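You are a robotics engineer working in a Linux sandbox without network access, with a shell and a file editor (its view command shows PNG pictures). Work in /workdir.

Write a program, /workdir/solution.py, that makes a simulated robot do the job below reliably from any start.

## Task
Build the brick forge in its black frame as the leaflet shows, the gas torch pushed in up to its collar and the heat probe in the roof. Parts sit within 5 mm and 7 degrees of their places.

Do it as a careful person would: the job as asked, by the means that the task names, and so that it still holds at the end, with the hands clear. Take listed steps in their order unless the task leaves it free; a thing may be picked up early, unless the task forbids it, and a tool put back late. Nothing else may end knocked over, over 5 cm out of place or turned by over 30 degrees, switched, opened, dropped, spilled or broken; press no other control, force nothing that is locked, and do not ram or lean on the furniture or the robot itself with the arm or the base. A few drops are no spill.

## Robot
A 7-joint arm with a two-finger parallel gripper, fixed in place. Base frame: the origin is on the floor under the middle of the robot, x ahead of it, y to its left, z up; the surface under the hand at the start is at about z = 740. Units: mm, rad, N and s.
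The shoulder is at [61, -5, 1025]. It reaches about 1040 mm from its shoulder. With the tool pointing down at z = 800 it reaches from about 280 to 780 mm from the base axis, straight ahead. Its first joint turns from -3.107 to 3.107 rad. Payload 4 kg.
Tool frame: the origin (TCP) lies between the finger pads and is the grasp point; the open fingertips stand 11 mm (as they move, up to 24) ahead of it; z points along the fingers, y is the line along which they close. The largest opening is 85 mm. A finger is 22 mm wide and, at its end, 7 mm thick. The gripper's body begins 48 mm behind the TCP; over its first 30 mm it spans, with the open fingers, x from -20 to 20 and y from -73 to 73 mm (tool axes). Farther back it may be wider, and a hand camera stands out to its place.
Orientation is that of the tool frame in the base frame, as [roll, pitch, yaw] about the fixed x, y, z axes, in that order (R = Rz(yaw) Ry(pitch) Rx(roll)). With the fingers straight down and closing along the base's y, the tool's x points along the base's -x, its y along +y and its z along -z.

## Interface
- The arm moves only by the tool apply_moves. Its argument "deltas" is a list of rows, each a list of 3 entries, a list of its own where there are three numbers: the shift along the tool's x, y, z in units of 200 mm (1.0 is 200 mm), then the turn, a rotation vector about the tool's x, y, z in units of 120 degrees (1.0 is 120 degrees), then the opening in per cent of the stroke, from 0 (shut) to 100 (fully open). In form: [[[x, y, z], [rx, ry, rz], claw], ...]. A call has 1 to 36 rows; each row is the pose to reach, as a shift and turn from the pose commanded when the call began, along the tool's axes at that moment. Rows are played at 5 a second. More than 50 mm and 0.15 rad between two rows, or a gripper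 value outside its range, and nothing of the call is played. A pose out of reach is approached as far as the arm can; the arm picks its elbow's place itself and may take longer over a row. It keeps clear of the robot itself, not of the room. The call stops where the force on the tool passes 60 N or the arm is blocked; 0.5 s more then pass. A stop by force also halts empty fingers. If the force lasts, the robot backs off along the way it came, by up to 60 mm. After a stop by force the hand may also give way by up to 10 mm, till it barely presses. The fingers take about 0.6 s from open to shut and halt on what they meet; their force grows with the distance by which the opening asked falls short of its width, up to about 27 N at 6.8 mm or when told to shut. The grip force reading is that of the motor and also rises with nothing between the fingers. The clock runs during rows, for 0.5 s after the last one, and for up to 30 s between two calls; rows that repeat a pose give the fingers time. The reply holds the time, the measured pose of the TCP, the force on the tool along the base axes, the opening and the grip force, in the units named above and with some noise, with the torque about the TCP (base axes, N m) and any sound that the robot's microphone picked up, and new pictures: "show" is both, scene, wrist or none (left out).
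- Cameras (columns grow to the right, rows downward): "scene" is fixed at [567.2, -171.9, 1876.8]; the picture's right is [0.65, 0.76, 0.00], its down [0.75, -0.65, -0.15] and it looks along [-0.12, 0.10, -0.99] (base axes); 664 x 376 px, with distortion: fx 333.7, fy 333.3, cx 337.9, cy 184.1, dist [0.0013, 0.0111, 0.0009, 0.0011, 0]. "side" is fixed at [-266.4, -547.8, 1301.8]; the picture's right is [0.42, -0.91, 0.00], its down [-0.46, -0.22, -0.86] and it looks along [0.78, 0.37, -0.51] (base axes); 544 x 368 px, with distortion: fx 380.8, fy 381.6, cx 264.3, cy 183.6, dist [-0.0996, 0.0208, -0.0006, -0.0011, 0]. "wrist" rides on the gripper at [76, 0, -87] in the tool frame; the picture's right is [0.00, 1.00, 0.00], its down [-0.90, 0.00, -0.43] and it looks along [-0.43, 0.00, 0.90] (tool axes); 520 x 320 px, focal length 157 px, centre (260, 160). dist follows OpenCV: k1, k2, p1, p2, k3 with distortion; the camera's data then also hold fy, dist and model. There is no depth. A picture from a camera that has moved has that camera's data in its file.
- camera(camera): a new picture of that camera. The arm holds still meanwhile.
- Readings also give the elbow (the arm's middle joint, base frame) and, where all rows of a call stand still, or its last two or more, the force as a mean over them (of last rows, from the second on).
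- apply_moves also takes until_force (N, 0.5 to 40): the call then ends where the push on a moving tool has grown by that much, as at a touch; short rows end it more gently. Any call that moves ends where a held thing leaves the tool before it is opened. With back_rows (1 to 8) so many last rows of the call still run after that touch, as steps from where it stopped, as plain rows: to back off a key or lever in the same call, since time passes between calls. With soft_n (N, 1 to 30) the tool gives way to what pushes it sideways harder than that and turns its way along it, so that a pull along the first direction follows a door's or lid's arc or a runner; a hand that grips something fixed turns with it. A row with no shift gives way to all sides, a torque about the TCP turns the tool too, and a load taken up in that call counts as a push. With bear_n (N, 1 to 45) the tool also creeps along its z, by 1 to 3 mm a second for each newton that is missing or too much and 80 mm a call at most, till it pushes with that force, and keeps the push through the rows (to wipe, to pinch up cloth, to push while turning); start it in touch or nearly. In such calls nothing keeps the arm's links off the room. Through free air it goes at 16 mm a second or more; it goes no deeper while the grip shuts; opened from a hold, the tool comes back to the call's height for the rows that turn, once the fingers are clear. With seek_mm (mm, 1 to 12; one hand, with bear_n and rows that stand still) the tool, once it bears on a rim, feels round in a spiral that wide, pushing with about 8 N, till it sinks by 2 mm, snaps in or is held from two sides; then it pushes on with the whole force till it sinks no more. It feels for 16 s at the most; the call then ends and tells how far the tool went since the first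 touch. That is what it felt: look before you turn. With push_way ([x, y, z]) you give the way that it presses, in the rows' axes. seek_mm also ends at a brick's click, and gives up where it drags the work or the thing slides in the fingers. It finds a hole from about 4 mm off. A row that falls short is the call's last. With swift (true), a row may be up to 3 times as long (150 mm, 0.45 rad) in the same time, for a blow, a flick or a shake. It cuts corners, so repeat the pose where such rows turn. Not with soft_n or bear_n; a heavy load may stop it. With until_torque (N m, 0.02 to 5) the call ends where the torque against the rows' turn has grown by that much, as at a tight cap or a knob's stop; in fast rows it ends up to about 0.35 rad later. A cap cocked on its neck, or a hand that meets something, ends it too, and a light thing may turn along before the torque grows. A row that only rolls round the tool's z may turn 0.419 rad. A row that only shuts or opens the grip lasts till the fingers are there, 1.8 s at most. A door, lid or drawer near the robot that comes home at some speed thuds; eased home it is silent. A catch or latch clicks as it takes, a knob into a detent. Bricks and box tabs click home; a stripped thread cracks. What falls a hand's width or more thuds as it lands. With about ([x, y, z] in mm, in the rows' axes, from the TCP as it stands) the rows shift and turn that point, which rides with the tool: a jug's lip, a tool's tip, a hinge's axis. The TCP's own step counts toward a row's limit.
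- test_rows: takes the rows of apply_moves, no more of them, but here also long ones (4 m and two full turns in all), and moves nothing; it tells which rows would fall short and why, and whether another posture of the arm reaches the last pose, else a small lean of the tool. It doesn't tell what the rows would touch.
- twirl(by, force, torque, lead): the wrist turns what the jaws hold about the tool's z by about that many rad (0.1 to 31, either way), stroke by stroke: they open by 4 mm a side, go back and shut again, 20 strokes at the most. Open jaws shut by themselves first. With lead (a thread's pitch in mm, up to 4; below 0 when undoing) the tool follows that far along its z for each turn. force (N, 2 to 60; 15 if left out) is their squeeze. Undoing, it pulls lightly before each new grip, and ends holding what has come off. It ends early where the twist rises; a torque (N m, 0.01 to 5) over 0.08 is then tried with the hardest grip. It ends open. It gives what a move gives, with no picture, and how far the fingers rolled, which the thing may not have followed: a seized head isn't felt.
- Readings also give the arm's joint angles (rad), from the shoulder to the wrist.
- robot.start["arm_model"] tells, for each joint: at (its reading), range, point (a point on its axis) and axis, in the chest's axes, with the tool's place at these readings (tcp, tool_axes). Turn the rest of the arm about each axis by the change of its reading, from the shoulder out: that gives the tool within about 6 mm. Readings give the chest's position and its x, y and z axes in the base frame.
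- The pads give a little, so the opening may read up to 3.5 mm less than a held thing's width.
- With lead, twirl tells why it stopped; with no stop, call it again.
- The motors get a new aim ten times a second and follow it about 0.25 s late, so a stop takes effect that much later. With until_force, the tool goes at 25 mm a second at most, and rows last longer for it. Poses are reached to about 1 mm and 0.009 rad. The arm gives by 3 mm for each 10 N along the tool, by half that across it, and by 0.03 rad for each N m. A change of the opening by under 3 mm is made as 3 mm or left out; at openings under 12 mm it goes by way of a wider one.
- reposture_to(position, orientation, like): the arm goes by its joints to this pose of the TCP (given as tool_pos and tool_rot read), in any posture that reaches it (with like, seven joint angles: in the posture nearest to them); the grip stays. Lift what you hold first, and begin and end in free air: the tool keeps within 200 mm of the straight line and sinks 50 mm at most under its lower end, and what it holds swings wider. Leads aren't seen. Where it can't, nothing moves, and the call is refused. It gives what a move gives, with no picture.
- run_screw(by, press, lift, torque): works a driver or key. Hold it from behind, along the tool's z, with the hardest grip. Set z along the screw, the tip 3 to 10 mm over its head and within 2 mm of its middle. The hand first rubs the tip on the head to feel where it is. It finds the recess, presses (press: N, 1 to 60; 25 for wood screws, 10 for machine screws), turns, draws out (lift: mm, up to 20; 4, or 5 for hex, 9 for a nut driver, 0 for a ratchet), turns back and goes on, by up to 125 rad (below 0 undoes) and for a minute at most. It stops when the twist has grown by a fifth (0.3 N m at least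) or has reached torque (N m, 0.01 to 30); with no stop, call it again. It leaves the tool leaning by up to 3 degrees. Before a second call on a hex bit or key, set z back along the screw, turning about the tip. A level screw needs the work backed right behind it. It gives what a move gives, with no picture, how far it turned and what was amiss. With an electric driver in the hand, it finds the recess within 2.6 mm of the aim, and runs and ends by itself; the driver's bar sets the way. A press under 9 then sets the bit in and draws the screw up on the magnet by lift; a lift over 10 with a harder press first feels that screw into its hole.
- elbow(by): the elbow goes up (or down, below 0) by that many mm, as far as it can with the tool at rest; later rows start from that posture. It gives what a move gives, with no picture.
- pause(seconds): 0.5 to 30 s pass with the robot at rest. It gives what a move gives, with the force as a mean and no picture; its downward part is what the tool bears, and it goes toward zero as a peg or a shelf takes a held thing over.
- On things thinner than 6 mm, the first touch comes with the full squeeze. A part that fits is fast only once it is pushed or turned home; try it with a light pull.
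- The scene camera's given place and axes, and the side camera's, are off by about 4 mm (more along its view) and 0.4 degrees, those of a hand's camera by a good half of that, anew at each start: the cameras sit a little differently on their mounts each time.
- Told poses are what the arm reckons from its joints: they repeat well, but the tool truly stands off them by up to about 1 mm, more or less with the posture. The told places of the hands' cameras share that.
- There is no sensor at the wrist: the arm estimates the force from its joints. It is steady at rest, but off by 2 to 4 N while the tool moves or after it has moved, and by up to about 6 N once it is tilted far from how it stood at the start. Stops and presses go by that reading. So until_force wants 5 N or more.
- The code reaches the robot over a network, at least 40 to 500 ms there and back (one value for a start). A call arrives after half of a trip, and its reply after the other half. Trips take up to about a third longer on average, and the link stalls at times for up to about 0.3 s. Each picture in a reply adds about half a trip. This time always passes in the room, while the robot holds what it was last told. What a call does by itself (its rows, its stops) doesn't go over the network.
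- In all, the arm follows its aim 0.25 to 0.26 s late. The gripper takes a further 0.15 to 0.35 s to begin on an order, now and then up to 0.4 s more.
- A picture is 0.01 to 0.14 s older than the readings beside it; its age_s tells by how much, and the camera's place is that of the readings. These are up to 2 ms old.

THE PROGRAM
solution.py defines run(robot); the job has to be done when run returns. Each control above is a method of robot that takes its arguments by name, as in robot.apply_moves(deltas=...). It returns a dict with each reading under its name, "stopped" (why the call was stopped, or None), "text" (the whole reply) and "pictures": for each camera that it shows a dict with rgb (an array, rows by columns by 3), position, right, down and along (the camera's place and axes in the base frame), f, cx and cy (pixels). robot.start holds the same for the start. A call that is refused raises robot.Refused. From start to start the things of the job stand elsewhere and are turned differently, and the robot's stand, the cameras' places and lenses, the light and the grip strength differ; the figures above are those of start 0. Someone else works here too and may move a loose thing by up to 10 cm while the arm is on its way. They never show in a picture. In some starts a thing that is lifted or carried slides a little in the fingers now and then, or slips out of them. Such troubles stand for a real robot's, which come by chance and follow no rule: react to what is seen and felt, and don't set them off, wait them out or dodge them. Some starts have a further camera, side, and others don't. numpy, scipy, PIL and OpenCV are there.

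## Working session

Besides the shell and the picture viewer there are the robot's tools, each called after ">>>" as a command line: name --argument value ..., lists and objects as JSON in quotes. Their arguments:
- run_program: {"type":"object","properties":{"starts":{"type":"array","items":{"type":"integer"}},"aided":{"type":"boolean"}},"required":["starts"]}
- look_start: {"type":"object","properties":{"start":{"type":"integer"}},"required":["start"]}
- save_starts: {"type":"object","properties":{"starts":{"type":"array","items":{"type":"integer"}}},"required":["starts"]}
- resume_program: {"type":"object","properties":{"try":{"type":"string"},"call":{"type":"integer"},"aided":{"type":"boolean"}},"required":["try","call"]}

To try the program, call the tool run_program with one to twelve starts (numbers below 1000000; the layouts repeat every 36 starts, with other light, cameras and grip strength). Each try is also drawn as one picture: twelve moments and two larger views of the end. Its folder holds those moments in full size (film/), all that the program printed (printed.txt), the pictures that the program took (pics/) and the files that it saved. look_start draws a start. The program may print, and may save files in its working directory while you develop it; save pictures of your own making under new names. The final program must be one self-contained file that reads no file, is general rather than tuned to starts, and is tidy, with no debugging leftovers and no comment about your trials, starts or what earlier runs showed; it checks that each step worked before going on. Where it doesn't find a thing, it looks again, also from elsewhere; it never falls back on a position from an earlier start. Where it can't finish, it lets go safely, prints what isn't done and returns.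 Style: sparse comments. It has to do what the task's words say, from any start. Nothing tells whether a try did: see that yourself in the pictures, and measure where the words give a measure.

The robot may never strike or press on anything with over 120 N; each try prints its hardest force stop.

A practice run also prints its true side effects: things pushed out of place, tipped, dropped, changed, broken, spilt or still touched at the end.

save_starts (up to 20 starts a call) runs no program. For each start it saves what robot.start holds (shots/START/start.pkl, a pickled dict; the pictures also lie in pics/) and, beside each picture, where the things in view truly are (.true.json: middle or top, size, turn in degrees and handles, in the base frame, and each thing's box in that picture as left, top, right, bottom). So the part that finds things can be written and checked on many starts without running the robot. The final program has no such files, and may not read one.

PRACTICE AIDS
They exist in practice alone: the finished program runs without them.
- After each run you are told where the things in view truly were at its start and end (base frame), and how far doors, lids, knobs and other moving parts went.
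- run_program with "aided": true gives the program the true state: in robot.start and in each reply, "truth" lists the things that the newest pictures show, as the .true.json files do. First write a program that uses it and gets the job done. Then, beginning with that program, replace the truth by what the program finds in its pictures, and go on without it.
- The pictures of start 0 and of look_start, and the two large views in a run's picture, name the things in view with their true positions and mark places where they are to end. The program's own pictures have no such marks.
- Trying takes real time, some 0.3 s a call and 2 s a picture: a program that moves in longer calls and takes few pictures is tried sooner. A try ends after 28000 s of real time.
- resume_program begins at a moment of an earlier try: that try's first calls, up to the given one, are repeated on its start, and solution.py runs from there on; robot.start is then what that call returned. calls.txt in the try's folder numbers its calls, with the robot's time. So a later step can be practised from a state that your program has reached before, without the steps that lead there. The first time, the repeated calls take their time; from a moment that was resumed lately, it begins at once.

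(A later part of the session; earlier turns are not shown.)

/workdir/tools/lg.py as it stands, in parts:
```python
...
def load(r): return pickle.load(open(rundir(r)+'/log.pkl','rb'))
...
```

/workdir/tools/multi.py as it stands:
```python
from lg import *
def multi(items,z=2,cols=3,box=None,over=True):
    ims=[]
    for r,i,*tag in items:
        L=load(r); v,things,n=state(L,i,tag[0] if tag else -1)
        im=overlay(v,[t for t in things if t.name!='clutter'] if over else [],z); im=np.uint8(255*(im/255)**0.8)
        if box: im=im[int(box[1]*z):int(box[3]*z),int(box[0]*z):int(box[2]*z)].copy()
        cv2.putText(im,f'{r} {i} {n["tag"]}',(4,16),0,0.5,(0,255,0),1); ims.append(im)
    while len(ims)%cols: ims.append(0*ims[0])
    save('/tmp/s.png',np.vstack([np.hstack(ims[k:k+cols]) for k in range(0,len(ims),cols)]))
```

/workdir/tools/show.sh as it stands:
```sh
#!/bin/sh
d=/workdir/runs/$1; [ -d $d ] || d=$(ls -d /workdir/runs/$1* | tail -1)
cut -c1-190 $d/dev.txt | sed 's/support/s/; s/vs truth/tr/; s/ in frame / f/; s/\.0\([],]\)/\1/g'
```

>>> run_program --starts '[38,39,41,43,44,45,47,49,53,56,59,61]' --aided true

```text
start 38: the program ran to its end; ended at 907 s after 467 calls; force stops 0; side effects: none; picture: runs/031_start38/film.png
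truly, at the start (base frame, mm): hearth slab middle [377.0, 134.0, 751.0], turned -3.0 degrees; plain wall brick middle [445.0, 354.0, 778.0], turned -178.0 degrees; drilled wall brick middle [559.0, 372.0, 778.0], turned 72.0 degrees; back brick middle [485.0, 229.0, 770.0], turned -119.0 degrees; roof brick middle [614.0, 512.0, 756.0], turned 87.0 degrees; door brick middle [643.0, 219.0, 781.0], turned -115.0 degrees; roof brick middle [439.0, -263.0, 756.0], turned -45.0 degrees; door brick middle [660.0, -172.0, 781.0], turned -142.0 degrees; drilled roof brick middle [687.0, -304.0, 766.0], turned 175.0 degrees; gas torch middle [545.0, -215.0, 776.0], turned -90.0 degrees; heat probe middle [721.0, 12.0, 750.0], turned -170.0 degrees
truly, at the end (base frame, mm): hearth slab middle [576.0, 110.0, 765.0], turned 90.0 degrees; plain wall brick middle [576.0, 156.0, 798.0], turned -90.0 degrees; drilled wall brick middle [576.0, 65.0, 798.0], turned 90.0 degrees; back brick middle [635.0, 112.0, 806.0], turned 90.0 degrees; roof brick middle [628.0, 111.0, 852.0], turned 90.0 degrees; door brick middle [479.0, 151.0, 795.0], turned -90.0 degrees; roof brick middle [522.0, 110.0, 852.0], turned 90.0 degrees; door brick middle [479.0, 70.0, 795.0], turned 90.0 degrees; drilled roof brick middle [575.0, 110.0, 862.0], turned 90.0 degrees; gas torch middle [575.0, -11.0, 798.0], turned -90.0 degrees; heat probe middle [575.0, 111.0, 868.0], turned -175.0 degrees; leaflet middle [887.0, 59.0, 873.0], turned -89.0 degrees
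back brick: the back brick has slipped out of the fingers
back brick: the back brick has slipped out of the fingers
back brick: the back brick has slipped out of the fingers
left door: the left door does not go into its place
the forge is built

start 39: the program ran to its end; ended at 693 s after 249 calls; force stops 0; side effects: none; picture: runs/031_start39/film.png
truly, at the start (base frame, mm): hearth slab middle [554.0, 402.0, 751.0], turned -69.0 degrees; plain wall brick middle [731.0, 499.0, 778.0], turned 26.0 degrees; drilled wall brick middle [608.0, 556.0, 778.0], turned 2.0 degrees; back brick middle [701.0, 350.0, 770.0], turned 132.0 degrees; roof brick middle [468.0, 568.0, 756.0], turned -135.0 degrees; door brick middle [382.0, -68.0, 781.0], turned 143.0 degrees; roof brick middle [486.0, -205.0, 756.0], turned 124.0 degrees; door brick middle [538.0, 140.0, 781.0], turned -92.0 degrees; drilled roof brick middle [616.0, -3.0, 766.0], turned -25.0 degrees; gas torch middle [753.0, 130.0, 759.0], turned 82.0 degrees; heat probe middle [682.0, 175.0, 750.0], turned 31.0 degrees
truly, at the end (base frame, mm): hearth slab middle [551.0, 409.0, 751.0], turned -68.0 degrees; plain wall brick middle [731.0, 499.0, 778.0], turned 26.0 degrees; drilled wall brick middle [608.0, 556.0, 778.0], turned 2.0 degrees; back brick middle [701.0, 350.0, 770.0], turned 132.0 degrees; roof brick middle [468.0, 568.0, 756.0], turned -135.0 degrees; door brick middle [382.0, -68.0, 781.0], turned 143.0 degrees; roof brick middle [486.0, -205.0, 756.0], turned 124.0 degrees; door brick middle [538.0, 140.0, 781.0], turned -92.0 degrees; drilled roof brick middle [616.0, -3.0, 766.0], turned -25.0 degrees; gas torch middle [753.0, 130.0, 759.0], turned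 82.0 degrees; heat probe middle [682.0, 175.0, 750.0], turned 31.0 degrees
hearth slab: the hearth slab is not between the fingers as it should be
hearth slab: the hearth slab is not where it was
hearth slab: the hearth slab is not where it was
hearth slab: the hearth slab is not where it was
hearth slab: the hearth slab is not where it was
hearth slab: the hearth slab is not where it was
hearth slab: the hearth slab is not where it was
hearth slab: the hearth slab is not where it was
stopped: the hearth slab could not be placed
not done: hearth slab, plain wall, drilled wall, back brick, back roof brick, front roof brick, drilled roof brick, gas torch, heat probe, left door, right door

start 41: the program ran to its end; ended at 865 s after 382 calls; force stops 0; side effects: none; picture: runs/031_start41/film.png
truly, at the start (base frame, mm): hearth slab middle [304.0, 58.0, 751.0], turned 19.0 degrees; plain wall brick middle [515.0, 507.0, 778.0], turned 97.0 degrees; drilled wall brick middle [479.0, 322.0, 778.0], turned -75.0 degrees; back brick middle [603.0, 235.0, 770.0], turned -17.0 degrees; roof brick middle [341.0, 481.0, 756.0], turned 69.0 degrees; door brick middle [595.0, 169.0, 781.0], turned 25.0 degrees; roof brick middle [325.0, -304.0, 756.0], turned 18.0 degrees; door brick middle [290.0, -180.0, 781.0], turned 68.0 degrees; drilled roof brick middle [334.0, -72.0, 766.0], turned -4.0 degrees; gas torch middle [445.0, -215.0, 776.0], turned -90.0 degrees; heat probe middle [580.0, -193.0, 750.0], turned 48.0 degrees
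truly, at the end (base frame, mm): hearth slab middle [476.0, 110.0, 765.0], turned 90.0 degrees; plain wall brick middle [475.0, 156.0, 798.0], turned -90.0 degrees; drilled wall brick middle [475.0, 65.0, 798.0], turned 90.0 degrees; back brick middle [535.0, 110.0, 806.0], turned 90.0 degrees; roof brick middle [528.0, 111.0, 852.0], turned 90.0 degrees; door brick middle [379.0, 151.0, 795.0], turned 90.0 degrees; roof brick middle [422.0, 110.0, 852.0], turned 90.0 degrees; door brick middle [378.0, 70.0, 795.0], turned -90.0 degrees; drilled roof brick middle [475.0, 110.0, 862.0], turned 90.0 degrees; gas torch middle [475.0, -11.0, 798.0], turned -90.0 degrees; heat probe middle [476.0, 109.0, 868.0], turned -35.0 degrees; leaflet middle [777.0, 148.0, 873.0], turned -93.0 degrees
left door: the door brick has slipped out of the fingers
right door: the door brick has slipped out of the fingers
the forge is built

start 43: the program ran to its end; ended at 743 s after 332 calls; force stops 0; side effects: none; picture: runs/031_start43/film.png
truly, at the start (base frame, mm): hearth slab middle [441.0, 545.0, 751.0], turned -92.0 degrees; plain wall brick middle [230.0, 430.0, 778.0], turned 125.0 degrees; drilled wall brick middle [318.0, 712.0, 778.0], turned -155.0 degrees; back brick middle [287.0, 366.0, 770.0], turned 151.0 degrees; roof brick middle [156.0, 591.0, 756.0], turned 40.0 degrees; door brick middle [407.0, 148.0, 781.0], turned 97.0 degrees; roof brick middle [582.0, 30.0, 756.0], turned -10.0 degrees; door brick middle [732.0, 30.0, 781.0], turned -132.0 degrees; drilled roof brick middle [762.0, 134.0, 766.0], turned 107.0 degrees; gas torch middle [302.0, 263.0, 759.0], turned 133.0 degrees; heat probe middle [514.0, 133.0, 750.0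], turned -48.0 degrees
truly, at the end (base frame, mm): hearth slab middle [471.0, 343.0, 765.0], turned -45.0 degrees; plain wall brick middle [438.0, 375.0, 798.0], turned 135.0 degrees; drilled wall brick middle [503.0, 312.0, 798.0], turned -45.0 degrees; back brick middle [514.0, 386.0, 806.0], turned -45.0 degrees; roof brick middle [433.0, 306.0, 852.0], turned 135.0 degrees; door brick middle [373.0, 304.0, 795.0], turned 135.0 degrees; roof brick middle [507.0, 381.0, 852.0], turned -45.0 degrees; door brick middle [431.0, 246.0, 795.0], turned -45.0 degrees; drilled roof brick middle [471.0, 343.0, 862.0], turned 135.0 degrees; gas torch middle [557.0, 258.0, 798.0], turned -45.0 degrees; heat probe middle [471.0, 343.0, 868.0], turned 157.0 degrees; leaflet middle [678.0, 578.0, 873.0], turned -46.0 degrees
hearth slab: the fingers met something on their way to the hearth slab
front roof brick: the roof brick has slipped out of the fingers
right door: the door brick has slipped out of the fingers
the forge is built

start 44: the program ran to its end; ended at 591 s after 258 calls; force stops 0; side effects: none; picture: runs/031_start44/film.png
truly, at the start (base frame, mm): hearth slab middle [622.0, 257.0, 751.0], turned 25.0 degrees; plain wall brick middle [609.0, 531.0, 778.0], turned -108.0 degrees; drilled wall brick middle [471.0, 442.0, 778.0], turned 94.0 degrees; back brick middle [405.0, 533.0, 770.0], turned -101.0 degrees; roof brick middle [325.0, 610.0, 756.0], turned -109.0 degrees; door brick middle [617.0, 76.0, 781.0], turned 141.0 degrees; roof brick middle [345.0, 154.0, 756.0], turned 141.0 degrees; door brick middle [302.0, 395.0, 781.0], turned 173.0 degrees; drilled roof brick middle [579.0, -112.0, 766.0], turned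 151.0 degrees; gas torch middle [467.0, 4.0, 759.0], turned -172.0 degrees; heat probe middle [434.0, -120.0, 750.0], turned 121.0 degrees
truly, at the end (base frame, mm): hearth slab middle [476.0, 310.0, 765.0], turned -90.0 degrees; plain wall brick middle [475.0, 355.0, 798.0], turned 90.0 degrees; drilled wall brick middle [475.0, 267.0, 798.0], turned -90.0 degrees; back brick middle [536.0, 311.0, 806.0], turned 90.0 degrees; roof brick middle [422.0, 310.0, 852.0], turned -90.0 degrees; door brick middle [378.0, 270.0, 795.0], turned -90.0 degrees; roof brick middle [528.0, 311.0, 852.0], turned -90.0 degrees; door brick middle [378.0, 351.0, 795.0], turned -90.0 degrees; drilled roof brick middle [475.0, 310.0, 862.0], turned 90.0 degrees; gas torch middle [475.0, 190.0, 798.0], turned -90.0 degrees; heat probe middle [474.0, 311.0, 868.0], turned 170.0 degrees; leaflet middle [797.0, 265.0, 873.0], turned -91.0 degrees
the forge is built

start 45: the program ran to its end; ended at 636 s after 302 calls; force stops 0; side effects: none; picture: runs/031_start45/film.png
truly, at the start (base frame, mm): hearth slab middle [602.0, 383.0, 751.0], turned -92.0 degrees; plain wall brick middle [645.0, 496.0, 778.0], turned -114.0 degrees; drilled wall brick middle [594.0, 620.0, 778.0], turned -67.0 degrees; back brick middle [713.0, 225.0, 770.0], turned -163.0 degrees; roof brick middle [404.0, 422.0, 756.0], turned -82.0 degrees; door brick middle [405.0, 46.0, 781.0], turned 93.0 degrees; roof brick middle [423.0, -190.0, 756.0], turned 44.0 degrees; door brick middle [478.0, 330.0, 781.0], turned 153.0 degrees; drilled roof brick middle [728.0, 146.0, 766.0], turned -175.0 degrees; gas torch middle [548.0, 26.0, 759.0], turned -4.0 degrees; heat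 probe middle [498.0, 82.0, 750.0], turned 19.0 degrees
truly, at the end (base frame, mm): hearth slab middle [576.0, 211.0, 765.0], turned 90.0 degrees; plain wall brick middle [576.0, 256.0, 798.0], turned 90.0 degrees; drilled wall brick middle [576.0, 165.0, 798.0], turned 90.0 degrees; back brick middle [636.0, 210.0, 806.0], turned 90.0 degrees; roof brick middle [628.0, 210.0, 852.0], turned 90.0 degrees; door brick middle [478.0, 170.0, 795.0], turned -90.0 degrees; roof brick middle [522.0, 210.0, 852.0], turned -90.0 degrees; door brick middle [478.0, 251.0, 795.0], turned -90.0 degrees; drilled roof brick middle [575.0, 211.0, 862.0], turned 90.0 degrees; gas torch middle [575.0, 89.0, 798.0], turned -90.0 degrees; heat probe middle [575.0, 211.0, 868.0], turned 10.0 degrees
heat probe: no free way for the arm
the forge is built

start 47: the program ran to its end; ended at 691 s after 288 calls; force stops 0; side effects: none; picture: runs/031_start47/film.png
truly, at the start (base frame, mm): hearth slab middle [404.0, 208.0, 751.0], turned 19.0 degrees; plain wall brick middle [673.0, 288.0, 778.0], turned -34.0 degrees; drilled wall brick middle [670.0, 426.0, 778.0], turned 80.0 degrees; back brick middle [391.0, 74.0, 770.0], turned 163.0 degrees; roof brick middle [486.0, 377.0, 756.0], turned -93.0 degrees; door brick middle [655.0, -131.0, 781.0], turned 58.0 degrees; roof brick middle [391.0, -285.0, 756.0], turned -108.0 degrees; door brick middle [736.0, -156.0, 781.0], turned 150.0 degrees; drilled roof brick middle [725.0, 74.0, 766.0], turned -87.0 degrees; gas torch middle [491.0, -229.0, 759.0], turned -79.0 degrees; heat probe middle [740.0, -42.0, 750.0], turned -57.0 degrees
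truly, at the end (base frame, mm): hearth slab middle [576.0, 110.0, 765.0], turned 90.0 degrees; plain wall brick middle [575.0, 155.0, 798.0], turned 90.0 degrees; drilled wall brick middle [576.0, 65.0, 798.0], turned 90.0 degrees; back brick middle [636.0, 109.0, 806.0], turned 90.0 degrees; roof brick middle [628.0, 110.0, 852.0], turned 90.0 degrees; door brick middle [479.0, 150.0, 795.0], turned 90.0 degrees; roof brick middle [522.0, 110.0, 852.0], turned 90.0 degrees; door brick middle [479.0, 70.0, 795.0], turned 90.0 degrees; drilled roof brick middle [575.0, 110.0, 862.0], turned 90.0 degrees; gas torch middle [576.0, -11.0, 798.0], turned -90.0 degrees; heat probe middle [575.0, 109.0, 868.0], turned 147.0 degrees; leaflet middle [890.0, 83.0, 873.0], turned -90.0 degrees
hearth slab: the hearth slab is not between the fingers as it should be
the forge is built

start 49: the program ran to its end; ended at 646 s after 302 calls; force stops 0; side effects: none; picture: runs/031_start49/film.png
truly, at the start (base frame, mm): hearth slab middle [625.0, 111.0, 751.0], turned 167.0 degrees; plain wall brick middle [333.0, 204.0, 778.0], turned 24.0 degrees; drilled wall brick middle [476.0, 453.0, 778.0], turned 128.0 degrees; back brick middle [477.0, 172.0, 770.0], turned -96.0 degrees; roof brick middle [323.0, 410.0, 756.0], turned 34.0 degrees; door brick middle [301.0, 89.0, 781.0], turned 15.0 degrees; roof brick middle [322.0, -344.0, 756.0], turned -1.0 degrees; door brick middle [323.0, -194.0, 781.0], turned -2.0 degrees; drilled roof brick middle [571.0, -360.0, 766.0], turned -124.0 degrees; gas torch middle [499.0, -85.0, 759.0], turned -169.0 degrees; heat probe middle [618.0, -245.0, 750.0], turned 102.0 degrees; leaflet middle [809.0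, -53.0, 873.0], turned -88.0 degrees
truly, at the end (base frame, mm): hearth slab middle [476.0, 11.0, 765.0], turned -90.0 degrees; plain wall brick middle [476.0, 55.0, 798.0], turned 90.0 degrees; drilled wall brick middle [476.0, -33.0, 798.0], turned 90.0 degrees; back brick middle [536.0, 11.0, 806.0], turned 90.0 degrees; roof brick middle [422.0, 11.0, 852.0], turned 90.0 degrees; door brick middle [379.0, 50.0, 795.0], turned 90.0 degrees; roof brick middle [528.0, 11.0, 852.0], turned 90.0 degrees; door brick middle [379.0, -31.0, 795.0], turned -90.0 degrees; drilled roof brick middle [475.0, 11.0, 862.0], turned 90.0 degrees; gas torch middle [476.0, -110.0, 798.0], turned -90.0 degrees; heat probe middle [475.0, 10.0, 868.0], turned -36.0 degrees; leaflet middle [809.0, -53.0, 873.0], turned -88.0 degrees
the forge is built

start 53: the program ran to its end; ended at 530 s after 259 calls; force stops 0; side effects: none; picture: runs/031_start53/film.png
truly, at the start (base frame, mm): hearth slab middle [378.0, 271.0, 751.0], turned 178.0 degrees; plain wall brick middle [667.0, 332.0, 778.0], turned -65.0 degrees; drilled wall brick middle [636.0, 487.0, 778.0], turned -34.0 degrees; back brick middle [707.0, 126.0, 770.0], turned -155.0 degrees; roof brick middle [527.0, 334.0, 756.0], turned -66.0 degrees; door brick middle [449.0, -158.0, 781.0], turned -20.0 degrees; roof brick middle [446.0, -262.0, 756.0], turned 110.0 degrees; door brick middle [481.0, -82.0, 781.0], turned -130.0 degrees; drilled roof brick middle [679.0, -171.0, 766.0], turned 137.0 degrees; gas torch middle [545.0, -215.0, 776.0], turned -90.0 degrees; heat probe middle [726.0, 24.0, 750.0], turned 97.0 degrees
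truly, at the end (base frame, mm): hearth slab middle [575.0, 110.0, 765.0], turned -90.0 degrees; plain wall brick middle [576.0, 156.0, 798.0], turned -90.0 degrees; drilled wall brick middle [576.0, 65.0, 798.0], turned -90.0 degrees; back brick middle [636.0, 111.0, 806.0], turned -90.0 degrees; roof brick middle [628.0, 110.0, 852.0], turned 90.0 degrees; door brick middle [479.0, 69.0, 795.0], turned 90.0 degrees; roof brick middle [522.0, 111.0, 852.0], turned -90.0 degrees; door brick middle [478.0, 151.0, 795.0], turned -90.0 degrees; drilled roof brick middle [575.0, 110.0, 862.0], turned 90.0 degrees; gas torch middle [575.0, -11.0, 798.0], turned -90.0 degrees; heat probe middle [575.0, 111.0, 868.0], turned 166.0 degrees; leaflet middle [902.0, 65.0, 873.0], turned -90.0 degrees
the forge is built

start 56: the program ran to its end; ended at 674 s after 304 calls; force stops 0; side effects: none; picture: runs/031_start56/film.png
truly, at the start (base frame, mm): hearth slab middle [580.0, 476.0, 751.0], turned 136.0 degrees; plain wall brick middle [381.0, 330.0, 778.0], turned 6.0 degrees; drilled wall brick middle [558.0, 646.0, 778.0], turned -51.0 degrees; back brick middle [710.0, 329.0, 770.0], turned 168.0 degrees; roof brick middle [413.0, 516.0, 756.0], turned 21.0 degrees; door brick middle [358.0, 137.0, 781.0], turned 157.0 degrees; roof brick middle [443.0, 18.0, 756.0], turned -173.0 degrees; door brick middle [679.0, 245.0, 781.0], turned -120.0 degrees; drilled roof brick middle [702.0, -123.0, 766.0], turned 123.0 degrees; gas torch middle [732.0, 76.0, 759.0], turned -81.0 degrees; heat probe middle [479.0, 136.0, 750.0], turned 108.0 degrees
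truly, at the end (base frame, mm): hearth slab middle [575.0, 260.0, 765.0], turned 90.0 degrees; plain wall brick middle [575.0, 306.0, 798.0], turned 90.0 degrees; drilled wall brick middle [576.0, 215.0, 798.0], turned -90.0 degrees; back brick middle [636.0, 261.0, 806.0], turned -90.0 degrees; roof brick middle [522.0, 260.0, 852.0], turned -90.0 degrees; door brick middle [478.0, 301.0, 795.0], turned -90.0 degrees; roof brick middle [628.0, 261.0, 852.0], turned -90.0 degrees; door brick middle [478.0, 220.0, 795.0], turned 90.0 degrees; drilled roof brick middle [575.0, 261.0, 862.0], turned 90.0 degrees; gas torch middle [576.0, 139.0, 798.0], turned -90.0 degrees; heat probe middle [575.0, 261.0, 868.0], turned -180.0 degrees
gas torch: something new lies near the gas torch
the forge is built

start 59: the program ran to its end; ended at 1397 s after 605 calls; force stops 0; side effects: none; picture: runs/031_start59/film.png
truly, at the start (base frame, mm): hearth slab middle [564.0, 287.0, 751.0], turned 93.0 degrees; plain wall brick middle [591.0, 367.0, 778.0], turned 89.0 degrees; drilled wall brick middle [607.0, 516.0, 778.0], turned 164.0 degrees; back brick middle [460.0, 433.0, 770.0], turned -43.0 degrees; roof brick middle [407.0, 228.0, 756.0], turned 85.0 degrees; door brick middle [697.0, 50.0, 781.0], turned 7.0 degrees; roof brick middle [443.0, -305.0, 756.0], turned -103.0 degrees; door brick middle [467.0, -87.0, 781.0], turned 28.0 degrees; drilled roof brick middle [664.0, -222.0, 766.0], turned -86.0 degrees; gas torch middle [545.0, -215.0, 776.0], turned -90.0 degrees; heat probe middle [470.0, -12.0, 750.0], turned -114.0 degrees
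truly, at the end (base frame, mm): hearth slab middle [575.0, 111.0, 765.0], turned 90.0 degrees; plain wall brick middle [575.0, 156.0, 798.0], turned -90.0 degrees; drilled wall brick middle [575.0, 67.0, 798.0], turned -90.0 degrees; back brick middle [636.0, 111.0, 806.0], turned -90.0 degrees; roof brick middle [628.0, 111.0, 852.0], turned -90.0 degrees; door brick middle [476.0, 88.0, 784.0], turned -90.0 degrees; roof brick middle [522.0, 111.0, 852.0], turned -90.0 degrees; door brick middle [479.0, 151.0, 795.0], turned 89.0 degrees; drilled roof brick middle [577.0, 111.0, 862.0], turned -90.0 degrees; gas torch middle [574.0, -11.0, 798.0], turned -90.0 degrees; heat probe middle [577.0, 111.0, 868.0], turned 7.0 degrees
the right door is out of its place
the right door is out of its place
the right door is out of its place
the left door is out of its place
the left door is out of its place
left door: something new lies near the door brick
left door: the door brick is not where it was
the left door is out of its place
the right door is out of its place
left door: the door brick is not where it was
left door: the door brick is not where it was
left door: the left door cannot be reached
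right door: the right door cannot be reached
right door: the right door cannot be reached
right door: the right door cannot be reached
right door: the right door cannot be reached
right door: the right door cannot be reached
right door: the right door cannot be reached
right door: the right door cannot be reached
stopped: the right door could not be placed
not done: right door

start 61: the program ran to its end; ended at 658 s after 326 calls; force stops 0; side effects: none; picture: runs/031_start61/film.png
truly, at the start (base frame, mm): hearth slab middle [380.0, 362.0, 751.0], turned -1.0 degrees; plain wall brick middle [703.0, 300.0, 778.0], turned 70.0 degrees; drilled wall brick middle [658.0, 435.0, 778.0], turned -179.0 degrees; back brick middle [722.0, 120.0, 770.0], turned -179.0 degrees; roof brick middle [523.0, 429.0, 756.0], turned -60.0 degrees; door brick middle [397.0, 183.0, 781.0], turned 15.0 degrees; roof brick middle [437.0, -186.0, 756.0], turned 117.0 degrees; door brick middle [392.0, 86.0, 781.0], turned -129.0 degrees; drilled roof brick middle [724.0, -174.0, 766.0], turned -90.0 degrees; gas torch middle [612.0, -265.0, 759.0], turned -72.0 degrees; heat probe middle [468.0, 0.0, 750.0], turned -135.0 degrees
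truly, at the end (base frame, mm): hearth slab middle [575.0, 111.0, 765.0], turned 90.0 degrees; plain wall brick middle [575.0, 156.0, 798.0], turned 90.0 degrees; drilled wall brick middle [576.0, 66.0, 798.0], turned -90.0 degrees; back brick middle [636.0, 111.0, 806.0], turned 90.0 degrees; roof brick middle [628.0, 110.0, 852.0], turned -90.0 degrees; door brick middle [479.0, 151.0, 795.0], turned -90.0 degrees; roof brick middle [523.0, 111.0, 852.0], turned 90.0 degrees; door brick middle [479.0, 70.0, 795.0], turned 90.0 degrees; drilled roof brick middle [576.0, 110.0, 862.0], turned -90.0 degrees; gas torch middle [575.0, -10.0, 798.0], turned -90.0 degrees; heat probe middle [577.0, 111.0, 868.0], turned -17.0 degrees; leaflet middle [901.0, 36.0, 873.0], turned -92.0 degrees
hearth slab: the hearth slab has slipped out of the fingers
drilled roof brick: the drilled roof brick has slipped out of the fingers
the forge is built
```

```bash
cd /workdir/tools; ./show.sh 031_start39 | cut -c1-150 | head -24; python3 -c "
from multi import *
L=load('031_start39')
c=[i for i,p in enumerate(L) if any(n['tag'] in('pre-confirm','pre-held') for n in p['notes'])]; print(c)
multi([('031_start39',i) for i in c[:4]],1.5,2)"
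```

```text
  ANYWHERE heat probe ('[677,184,750]', '[-0.11,-0,0.99]', np.float64(0.88), 'tr [-5.4,9.3,0] tilt 83')
  ANYWHERE gas torch ('[748,140,759]', '[-0.03,0,1]', np.float64(0.84), 'tr [-5.1,10.2,-0.3] tilt 2')
STOCK True 11 ['leafl', 'probe', 'torch', 'clutt', 'clutt'] holes [0.79,0.34] [0.04,1.01] crown [[0.04,0.86],[2.75,3.64]]
FRAME [568.6,267.3,740] 0.94 moved [0.5,0.3,-0] mount [-7.6,-0.2,0.7,-0.2,2.3,-17.8]
STOCK True 11 ['leafl', 'probe', 'torch', 'clutt', 'clutt', 'clutt'] holes [0.79,0.68] [0.04,2.03] crown [[0.07,1.76],[3.19,4.15]]
MOVE hearth slab -> hearth slab cost 0.9 width 55.0 open 81 G [0,0,17] z [-0,-0,-1] real 117
  #8 confirm hearth slab [548.9,408.2,751] moved [3.5,-0.4,-0] s 0.88 colour 0.96 tr [-5.1,6.2,-0] tilt 0
  #9 held hearth slab shift [0,0,0] turn [0,0,0] s 0.29 tr [-2.2,-0.5,-0] tilt 0 f[-17.5,141.5,11]
TROUBLE the hearth slab is not between the fingers as it should be
PLACED
  NOT STAYING wall brick [597,563,778] 0.50 0.82
  NOT STAYING roof brick [457,573,756] 0.44 0.86
  NOT STAYING hearth slab [549,409,751] 0.32 0.83
  ANYWHERE wall brick ('[599,562,778]', '[-0,0,1]', np.float64(0.56), 'tr [-8.7,5.6,-0] tilt 0')
  ANYWHERE roof brick ('[458,571,756]', '[0,0,1]', np.float64(0.57), 'tr [-9.9,3.5,0] tilt 0')
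  ANYWHERE hearth slab ('[543,414,751]', '[0,-0,1]', np.float64(0.63), 'tr [-8.2,4.6,0] tilt 0')
STOCK True 11 ['leafl', 'probe', 'torch', 'clutt', 'clutt', 'clutt'] holes [0.04,3.51] [0.48,0.65] crown [[0.02,0.86],[2.88,3.64]]
MOVE hearth slab -> hearth slab cost 0.9 width 55.0 open 81 G [0,0,17] z [0,-0,-1] real 226
TROUBLE the hearth slab is not where it was
PLACED
  NOT STAYING wall brick [721,509,778] 0.55 0.81
  NOT STAYING roof brick [487,-199,756] 0.58 0.85
  NOT STAYING wall brick [599,562,778] 0.56 0.84
  NOT STAYING roof brick [458,571,756] 0.57 0.85
[8, 9, 18, 32, 41, 50, 59, 73, 82]
```

View /tmp/s.png

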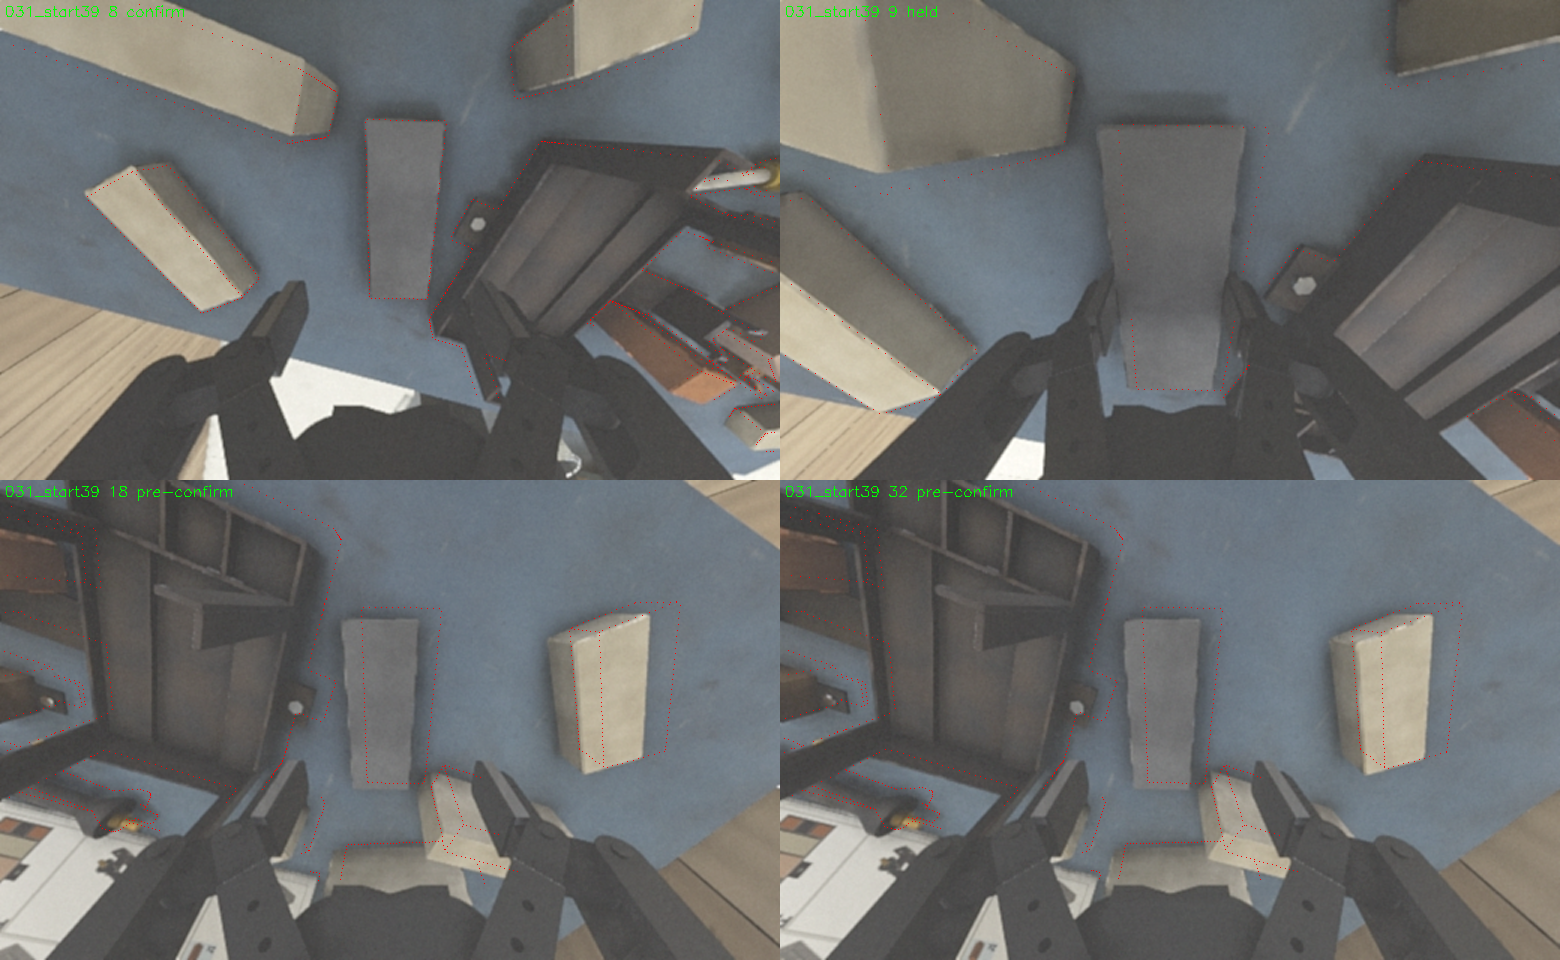

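```bash
cd /workdir; wc -l src/*; cat src/c_vision.py
```

```text
   173 src/a_geom.py
   172 src/b_models.py
   208 src/c_vision.py
    64 src/d_kin.py
   370 src/e_detect.py
    77 src/f_arm.py
   479 src/g_plan.py
   435 src/h_job.py
  1978 total


# ---------------------------------------------------------------- pictures

# Colours in full light and in shade against the table's: log brightness, log red/blue, log green.
PALETTE = {
    "table": ((0.12, 0.0, 0.0), (-0.6, -0.02, 0.0), 0.05),
    "sand": ((0.5, 0.42, 0.04), (-0.55, 0.28, 0.012), 0.04),
    "pink": ((0.45, 0.51, -0.014), (-0.5, 0.36, -0.028), 0.04),
    "red": ((0.1, 0.86, -0.03), (-0.65, 0.52, -0.045), 0.08),
    "slate": ((0.03, 0.21, 0.0), (-0.65, 0.17, -0.01), 0.035),
    "iron": ((-0.3, 0.27, -0.015), (-1.1, 0.2, -0.01), 0.06),
    "wood": ((0.15, 0.72, 0.04), (-0.6, 0.52, 0.01), 0.06),
    "steel": ((0.9, 0.23, 0.0), (0.17, 0.22, 0.0), 0.05),
    "brass": ((0.1, 0.8, 0.09), (-0.35, 0.55, 0.05), 0.11),
    "yellow": ((0.25, 1.15, 0.3), (-0.5, 0.7, 0.17), 0.16)}


class Camera:
    """What the pictures of one camera share: the correction of its place, in its own axes, and the table's colour."""

    def __init__(self):
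        self.mount, self.table = np.zeros(6), np.zeros(3)

    def learn_table(self, views, P):
        """The table is the bluest thing about the points P."""
        tones = np.concatenate([t[ok] for t, ok in (v.sample(v.tone, P) for v in views)])
        self.table = np.median(tones[tones[:, 1] <= np.percentile(tones[:, 1], 12)], 0)
        for _ in range(3):
            self.table = np.median(tones[self.is_table(tones)], 0)

    def is_table(self, tones):
        return np.linalg.norm((tones - self.table) * [0.25, 1, 1], axis=-1) < 0.12


class View:
    def __init__(self, picture, camera, tool=None, opening=85.0):
        self.rgb = picture["rgb"].astype(np.float32)
        self.told = pose(picture["position"], np.column_stack([picture[k] for k in ("right", "down", "along")]))
        self.focal = np.array([picture["f"], picture.get("fy") or picture["f"]])
        self.centre = np.array([picture["cx"], picture["cy"]]) - 0.5
        self.dist = picture.get("dist")
        self.camera, self.tool, self.maps = camera, tool, {}
        self.blind = Boxes([], []) if tool is None else hand(round(opening), False).grown(1.0).at(tool)
        log = np.log(cv2.GaussianBlur(self.rgb, (0, 0), 0.6) + 2)
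        self.tone = np.dstack([log.mean(2), log[..., 0] - log[..., 2], log[..., 1] - (log[..., 0] + log[..., 2]) / 2])
        self.open = self.uncovered(self.blind, np.ones(self.rgb.shape[:2], np.uint8))

    @property
    def T(self):
        return self.told @ pose(self.camera.mount[:3], rot(self.camera.mount[3:]))

    def uncovered(self, boxes, mask):
        mask = mask.copy()
        for corners in boxes.corners():
            if (apply(inv(self.T), corners)[:, 2] > 0).any():
                uv = np.clip(self.project(corners)[0], -5000, 5000)
                cv2.fillConvexPoly(mask, cv2.convexHull(np.int32(uv + 0.5)), 0)
        return mask

    def depths(self, boxes):
        """For each pixel the distance to the nearest of the boxes."""
        depth, eye = np.full(self.open.shape, 1e4, np.float32), self.T[:3, 3]
        for k in range(len(boxes.c)):
            v, u = np.nonzero(self.uncovered(boxes.pick([k]), self.open) < self.open)
            rays = unit(np.column_stack([(np.column_stack([u, v]) - self.centre) / self.focal, np.ones(len(u))]))
            depth[v, u] = np.minimum(depth[v, u], boxes.pick([k]).entry(eye, apply(self.T, rays)))
        return depth

    def like(self, colour, lit=False):
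        """For each pixel, from 0 to 1, how well it matches the colour; with lit, as on a face turned up."""
        if (colour, lit) not in self.maps:
            light, shade, tolerance = PALETTE[colour]
            scale = np.float32([0.09, tolerance, 0.3 * tolerance + 0.002])
            d = (self.tone - np.float32(self.camera.table + light)) / scale
            way = np.float32(np.subtract(shade, light)) / scale
            d -= np.clip(d @ way / (way @ way), 0, 0.2 if lit else 1)[..., None] * way
            self.maps[colour, lit] = 1 / (1 + ((d * d).sum(2) / 6) ** 3)
        return self.maps[colour, lit]

    def project(self, P):
        """Pixels of the points, and which of them fall in the picture."""
        c = apply(inv(self.T), P)
        xy = c[..., :2] / np.maximum(c[..., 2:], 1.0)
        r2 = (xy ** 2).sum(-1, keepdims=True)
        if self.dist is not None:
            k1, k2, p1, p2, k3 = self.dist
            x, y = xy[..., :1], xy[..., 1:]
            xy = xy * (1 + r2 * (k1 + r2 * (k2 + r2 * k3))) + np.concatenate(
                [2 * p1 * x * y + p2 * (r2 + 2 * x * x), p1 * (r2 + 2 * y * y) + 2 * p2 * x * y], -1)
        uv = xy * self.focal + self.centre
        within = (uv > 2).all(-1) & (uv < np.array(self.rgb.shape[1::-1]) - 3).all(-1)
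        return uv, within & (c[..., 2] > 20) & (r2[..., 0] < 4)

    def sample(self, image, P, mask=None):
        """The image's values where the points fall, and which of them the hand or the mask leaves in sight."""
        uv, within = self.project(P)
        u, v = np.moveaxis(np.where(within[..., None], uv + 0.5, 0).astype(int), -1, 0)
        return image[v, u], within & ((self.open if mask is None else mask)[v, u] > 0)

    def seen(self, thing, others):
        """The thing's edge points in sight, with their directions and outward normals, in the base frame."""
        eye = self.T[:3, 3]
        P, D, N = thing.shape.contour(apply(inv(thing.T), eye), thing.T[2, :3])
        P, D, N = apply(thing.T, P), D @ thing.T[:3, :3].T, N @ thing.T[:3, :3].T
        keep = self.project(P)[1]
        keep[keep] = ~self.blind.hide(eye, P[keep])
        keep[keep] = ~others.hide(eye, P[keep])
        return P[keep], D[keep], N[keep]

    def edges_near(self, P, D, N, reach):
        """For each point the picture's best edge within reach pixels: offset, contrast and pixel normal."""
        uv = self.project(P)[0]
        along = unit(self.project(P + D)[0] - uv)
        across = along[:, ::-1] * [1, -1]
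        across *= np.sign(((self.project(P + 0.5 * N)[0] - uv) * across).sum(1, keepdims=True))
        s = np.arange(-reach - 1, reach + 1.01, 0.5)
        line = 0
        for a in (-1.2, 0, 1.2):
            q = (uv[:, None] + across[:, None] * s[:, None] + a * along[:, None]).astype(np.float32)
            line = line + cv2.remap(self.rgb, q[..., 0], q[..., 1], cv2.INTER_CUBIC, borderMode=cv2.BORDER_REPLICATE)
        step, level = line[:, 2:] - line[:, :-2], line.mean((1, 2))[:, None] + 30
        grey = step.mean(2, keepdims=True)
        g = np.sqrt(grey[..., 0] ** 2 + 3 * ((step - grey) ** 2).sum(2)) / level
        s = s[1:-1]
        peak = np.pad((g[:, 1:-1] >= g[:, :-2]) & (g[:, 1:-1] > g[:, 2:]), ((0, 0), (1, 1)))
        j = np.clip((peak * np.sqrt(g) * np.exp(-0.6 * (s / reach) ** 2)).argmax(1), 1, len(s) - 2)
        i = np.arange(len(j))
        a, b, c = g[i, j - 1], g[i, j], g[i, j + 1]
        offset = s[j] + 0.5 * np.clip((a - c) / (2 * (a - 2 * b + c) - 1e-9), -1, 1)
        return offset, b * peak[i, j], across

    def on_edges(self, P, D, N):
        """How many of the points lie on an edge of the picture."""
        if not len(P):
            return 0
        offset, contrast, _ = self.edges_near(P, D, N, 2.5)
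        return ((np.abs(offset) < 1) & (contrast > 0.035)).sum()

    def misfit(self, thing, others, about, reach):
        """The edge points' offsets in pixels, their weights, and how they change with the thing and the camera."""
        P, D, N = self.seen(thing, others)
        if len(P) < 4:
            return np.zeros((0, 12)), np.zeros(0), np.zeros(0)
        offset, contrast, across = self.edges_near(P, D, N, reach)
        uv = self.project(P)[0]
        g = np.column_stack([((self.project(P + 0.1 * e)[0] - uv) * across).sum(1) * 10 for e in np.eye(3)])
        eye, R = self.T[:3, 3], self.T[:3, :3]
        J = np.hstack([g, np.cross(P - about, g), -g @ R, -np.cross(P - eye, g) @ R])
        return J, np.clip(contrast / 0.08 - 0.25, 0, 1) / (1 + (offset / (0.3 * reach)) ** 2), offset


def spread(shift, turn, axes=np.eye(3), lever=(0, 0, 0)):
    """The stiffness that ties a fit to its first guess, from the spreads expected along and about the axes.

    The lever leads from the thing's middle to the point whose shift is meant."""
    A = np.kron(np.eye(2), axes.T)
    A[:3, 3:] = axes.T @ np.cross(np.eye(3), lever).T
    return A.T @ np.diag(np.r_[np.broadcast_to(shift, 3), np.broadcast_to(turn, 3)] ** -2.0) @ A


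STANDING = spread((30, 30, 0.02), (1e-4, 1e-4, 0.5))
FREE = spread(15.0, 0.2)
MOUNT = spread(2.5, 0.005)


def fit(groups, ties, views, scene=(), reaches=(5, 3, 2, 1.5, 1.5), calibrate=False):
    """Moves things or rigid lists of them, and with calibrate the camera, till their edges lie on those seen."""
    groups = [g if isinstance(g, list) else [g] for g in groups]
    everything = list(dict.fromkeys(itertools.chain(scene, *groups)))
    first = [g[0].T for g in groups]
    mount, n = views[0].camera.mount, 6 * len(groups)
    for reach in reaches:
        H, b = np.zeros((n + 6, n + 6)), np.zeros(n + 6)
        for k, group in enumerate(groups):
            own = slice(6 * k, 6 * k + 6)
            index = np.r_[own, n:n + 6]
            for thing in group:
                others = Boxes.join(o.boxes for o in everything if o is not thing).grown(-0.3)
                for view in views:
                    J, w, offset = view.misfit(thing, others, group[0].at, reach)
                    H[np.ix_(index, index)] += (J.T * w) @ J
                    b[index] += (J.T * w) @ offset
            H[own, own] += ties[k]
            b[own] -= ties[k] @ np.r_[group[0].at - first[k][:3, 3], rotvec(group[0].T[:3, :3] @ first[k][:3, :3].T)]
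        if calibrate:
            H[n:, n:] += MOUNT
            b[n:] -= MOUNT @ mount
            x = np.linalg.solve(H, b)
            mount += x[n:]
        else:
            x = np.linalg.solve(H[:n, :n], b[:n])
        for group, d in zip(groups, x.reshape(-1, 6)):
            about = group[0].at
            for thing in group:
                thing.T = shifted(turned(thing.T, d[3:], about), d[:3])


def edge_count(thing, views, scene):
    """How many of the thing's edge points lie on an edge in the pictures, and how many are in sight."""
    others = Boxes.join(o.boxes for o in scene if o is not thing).grown(-0.3)
    seen = [view.seen(thing, others) for view in views]
    return sum(view.on_edges(*points) for view, points in zip(views, seen)), sum(len(points[0]) for points in seen)


def support(thing, views, scene):
    good, total = edge_count(thing, views, scene)
    return good / max(total + 5, 30)
```

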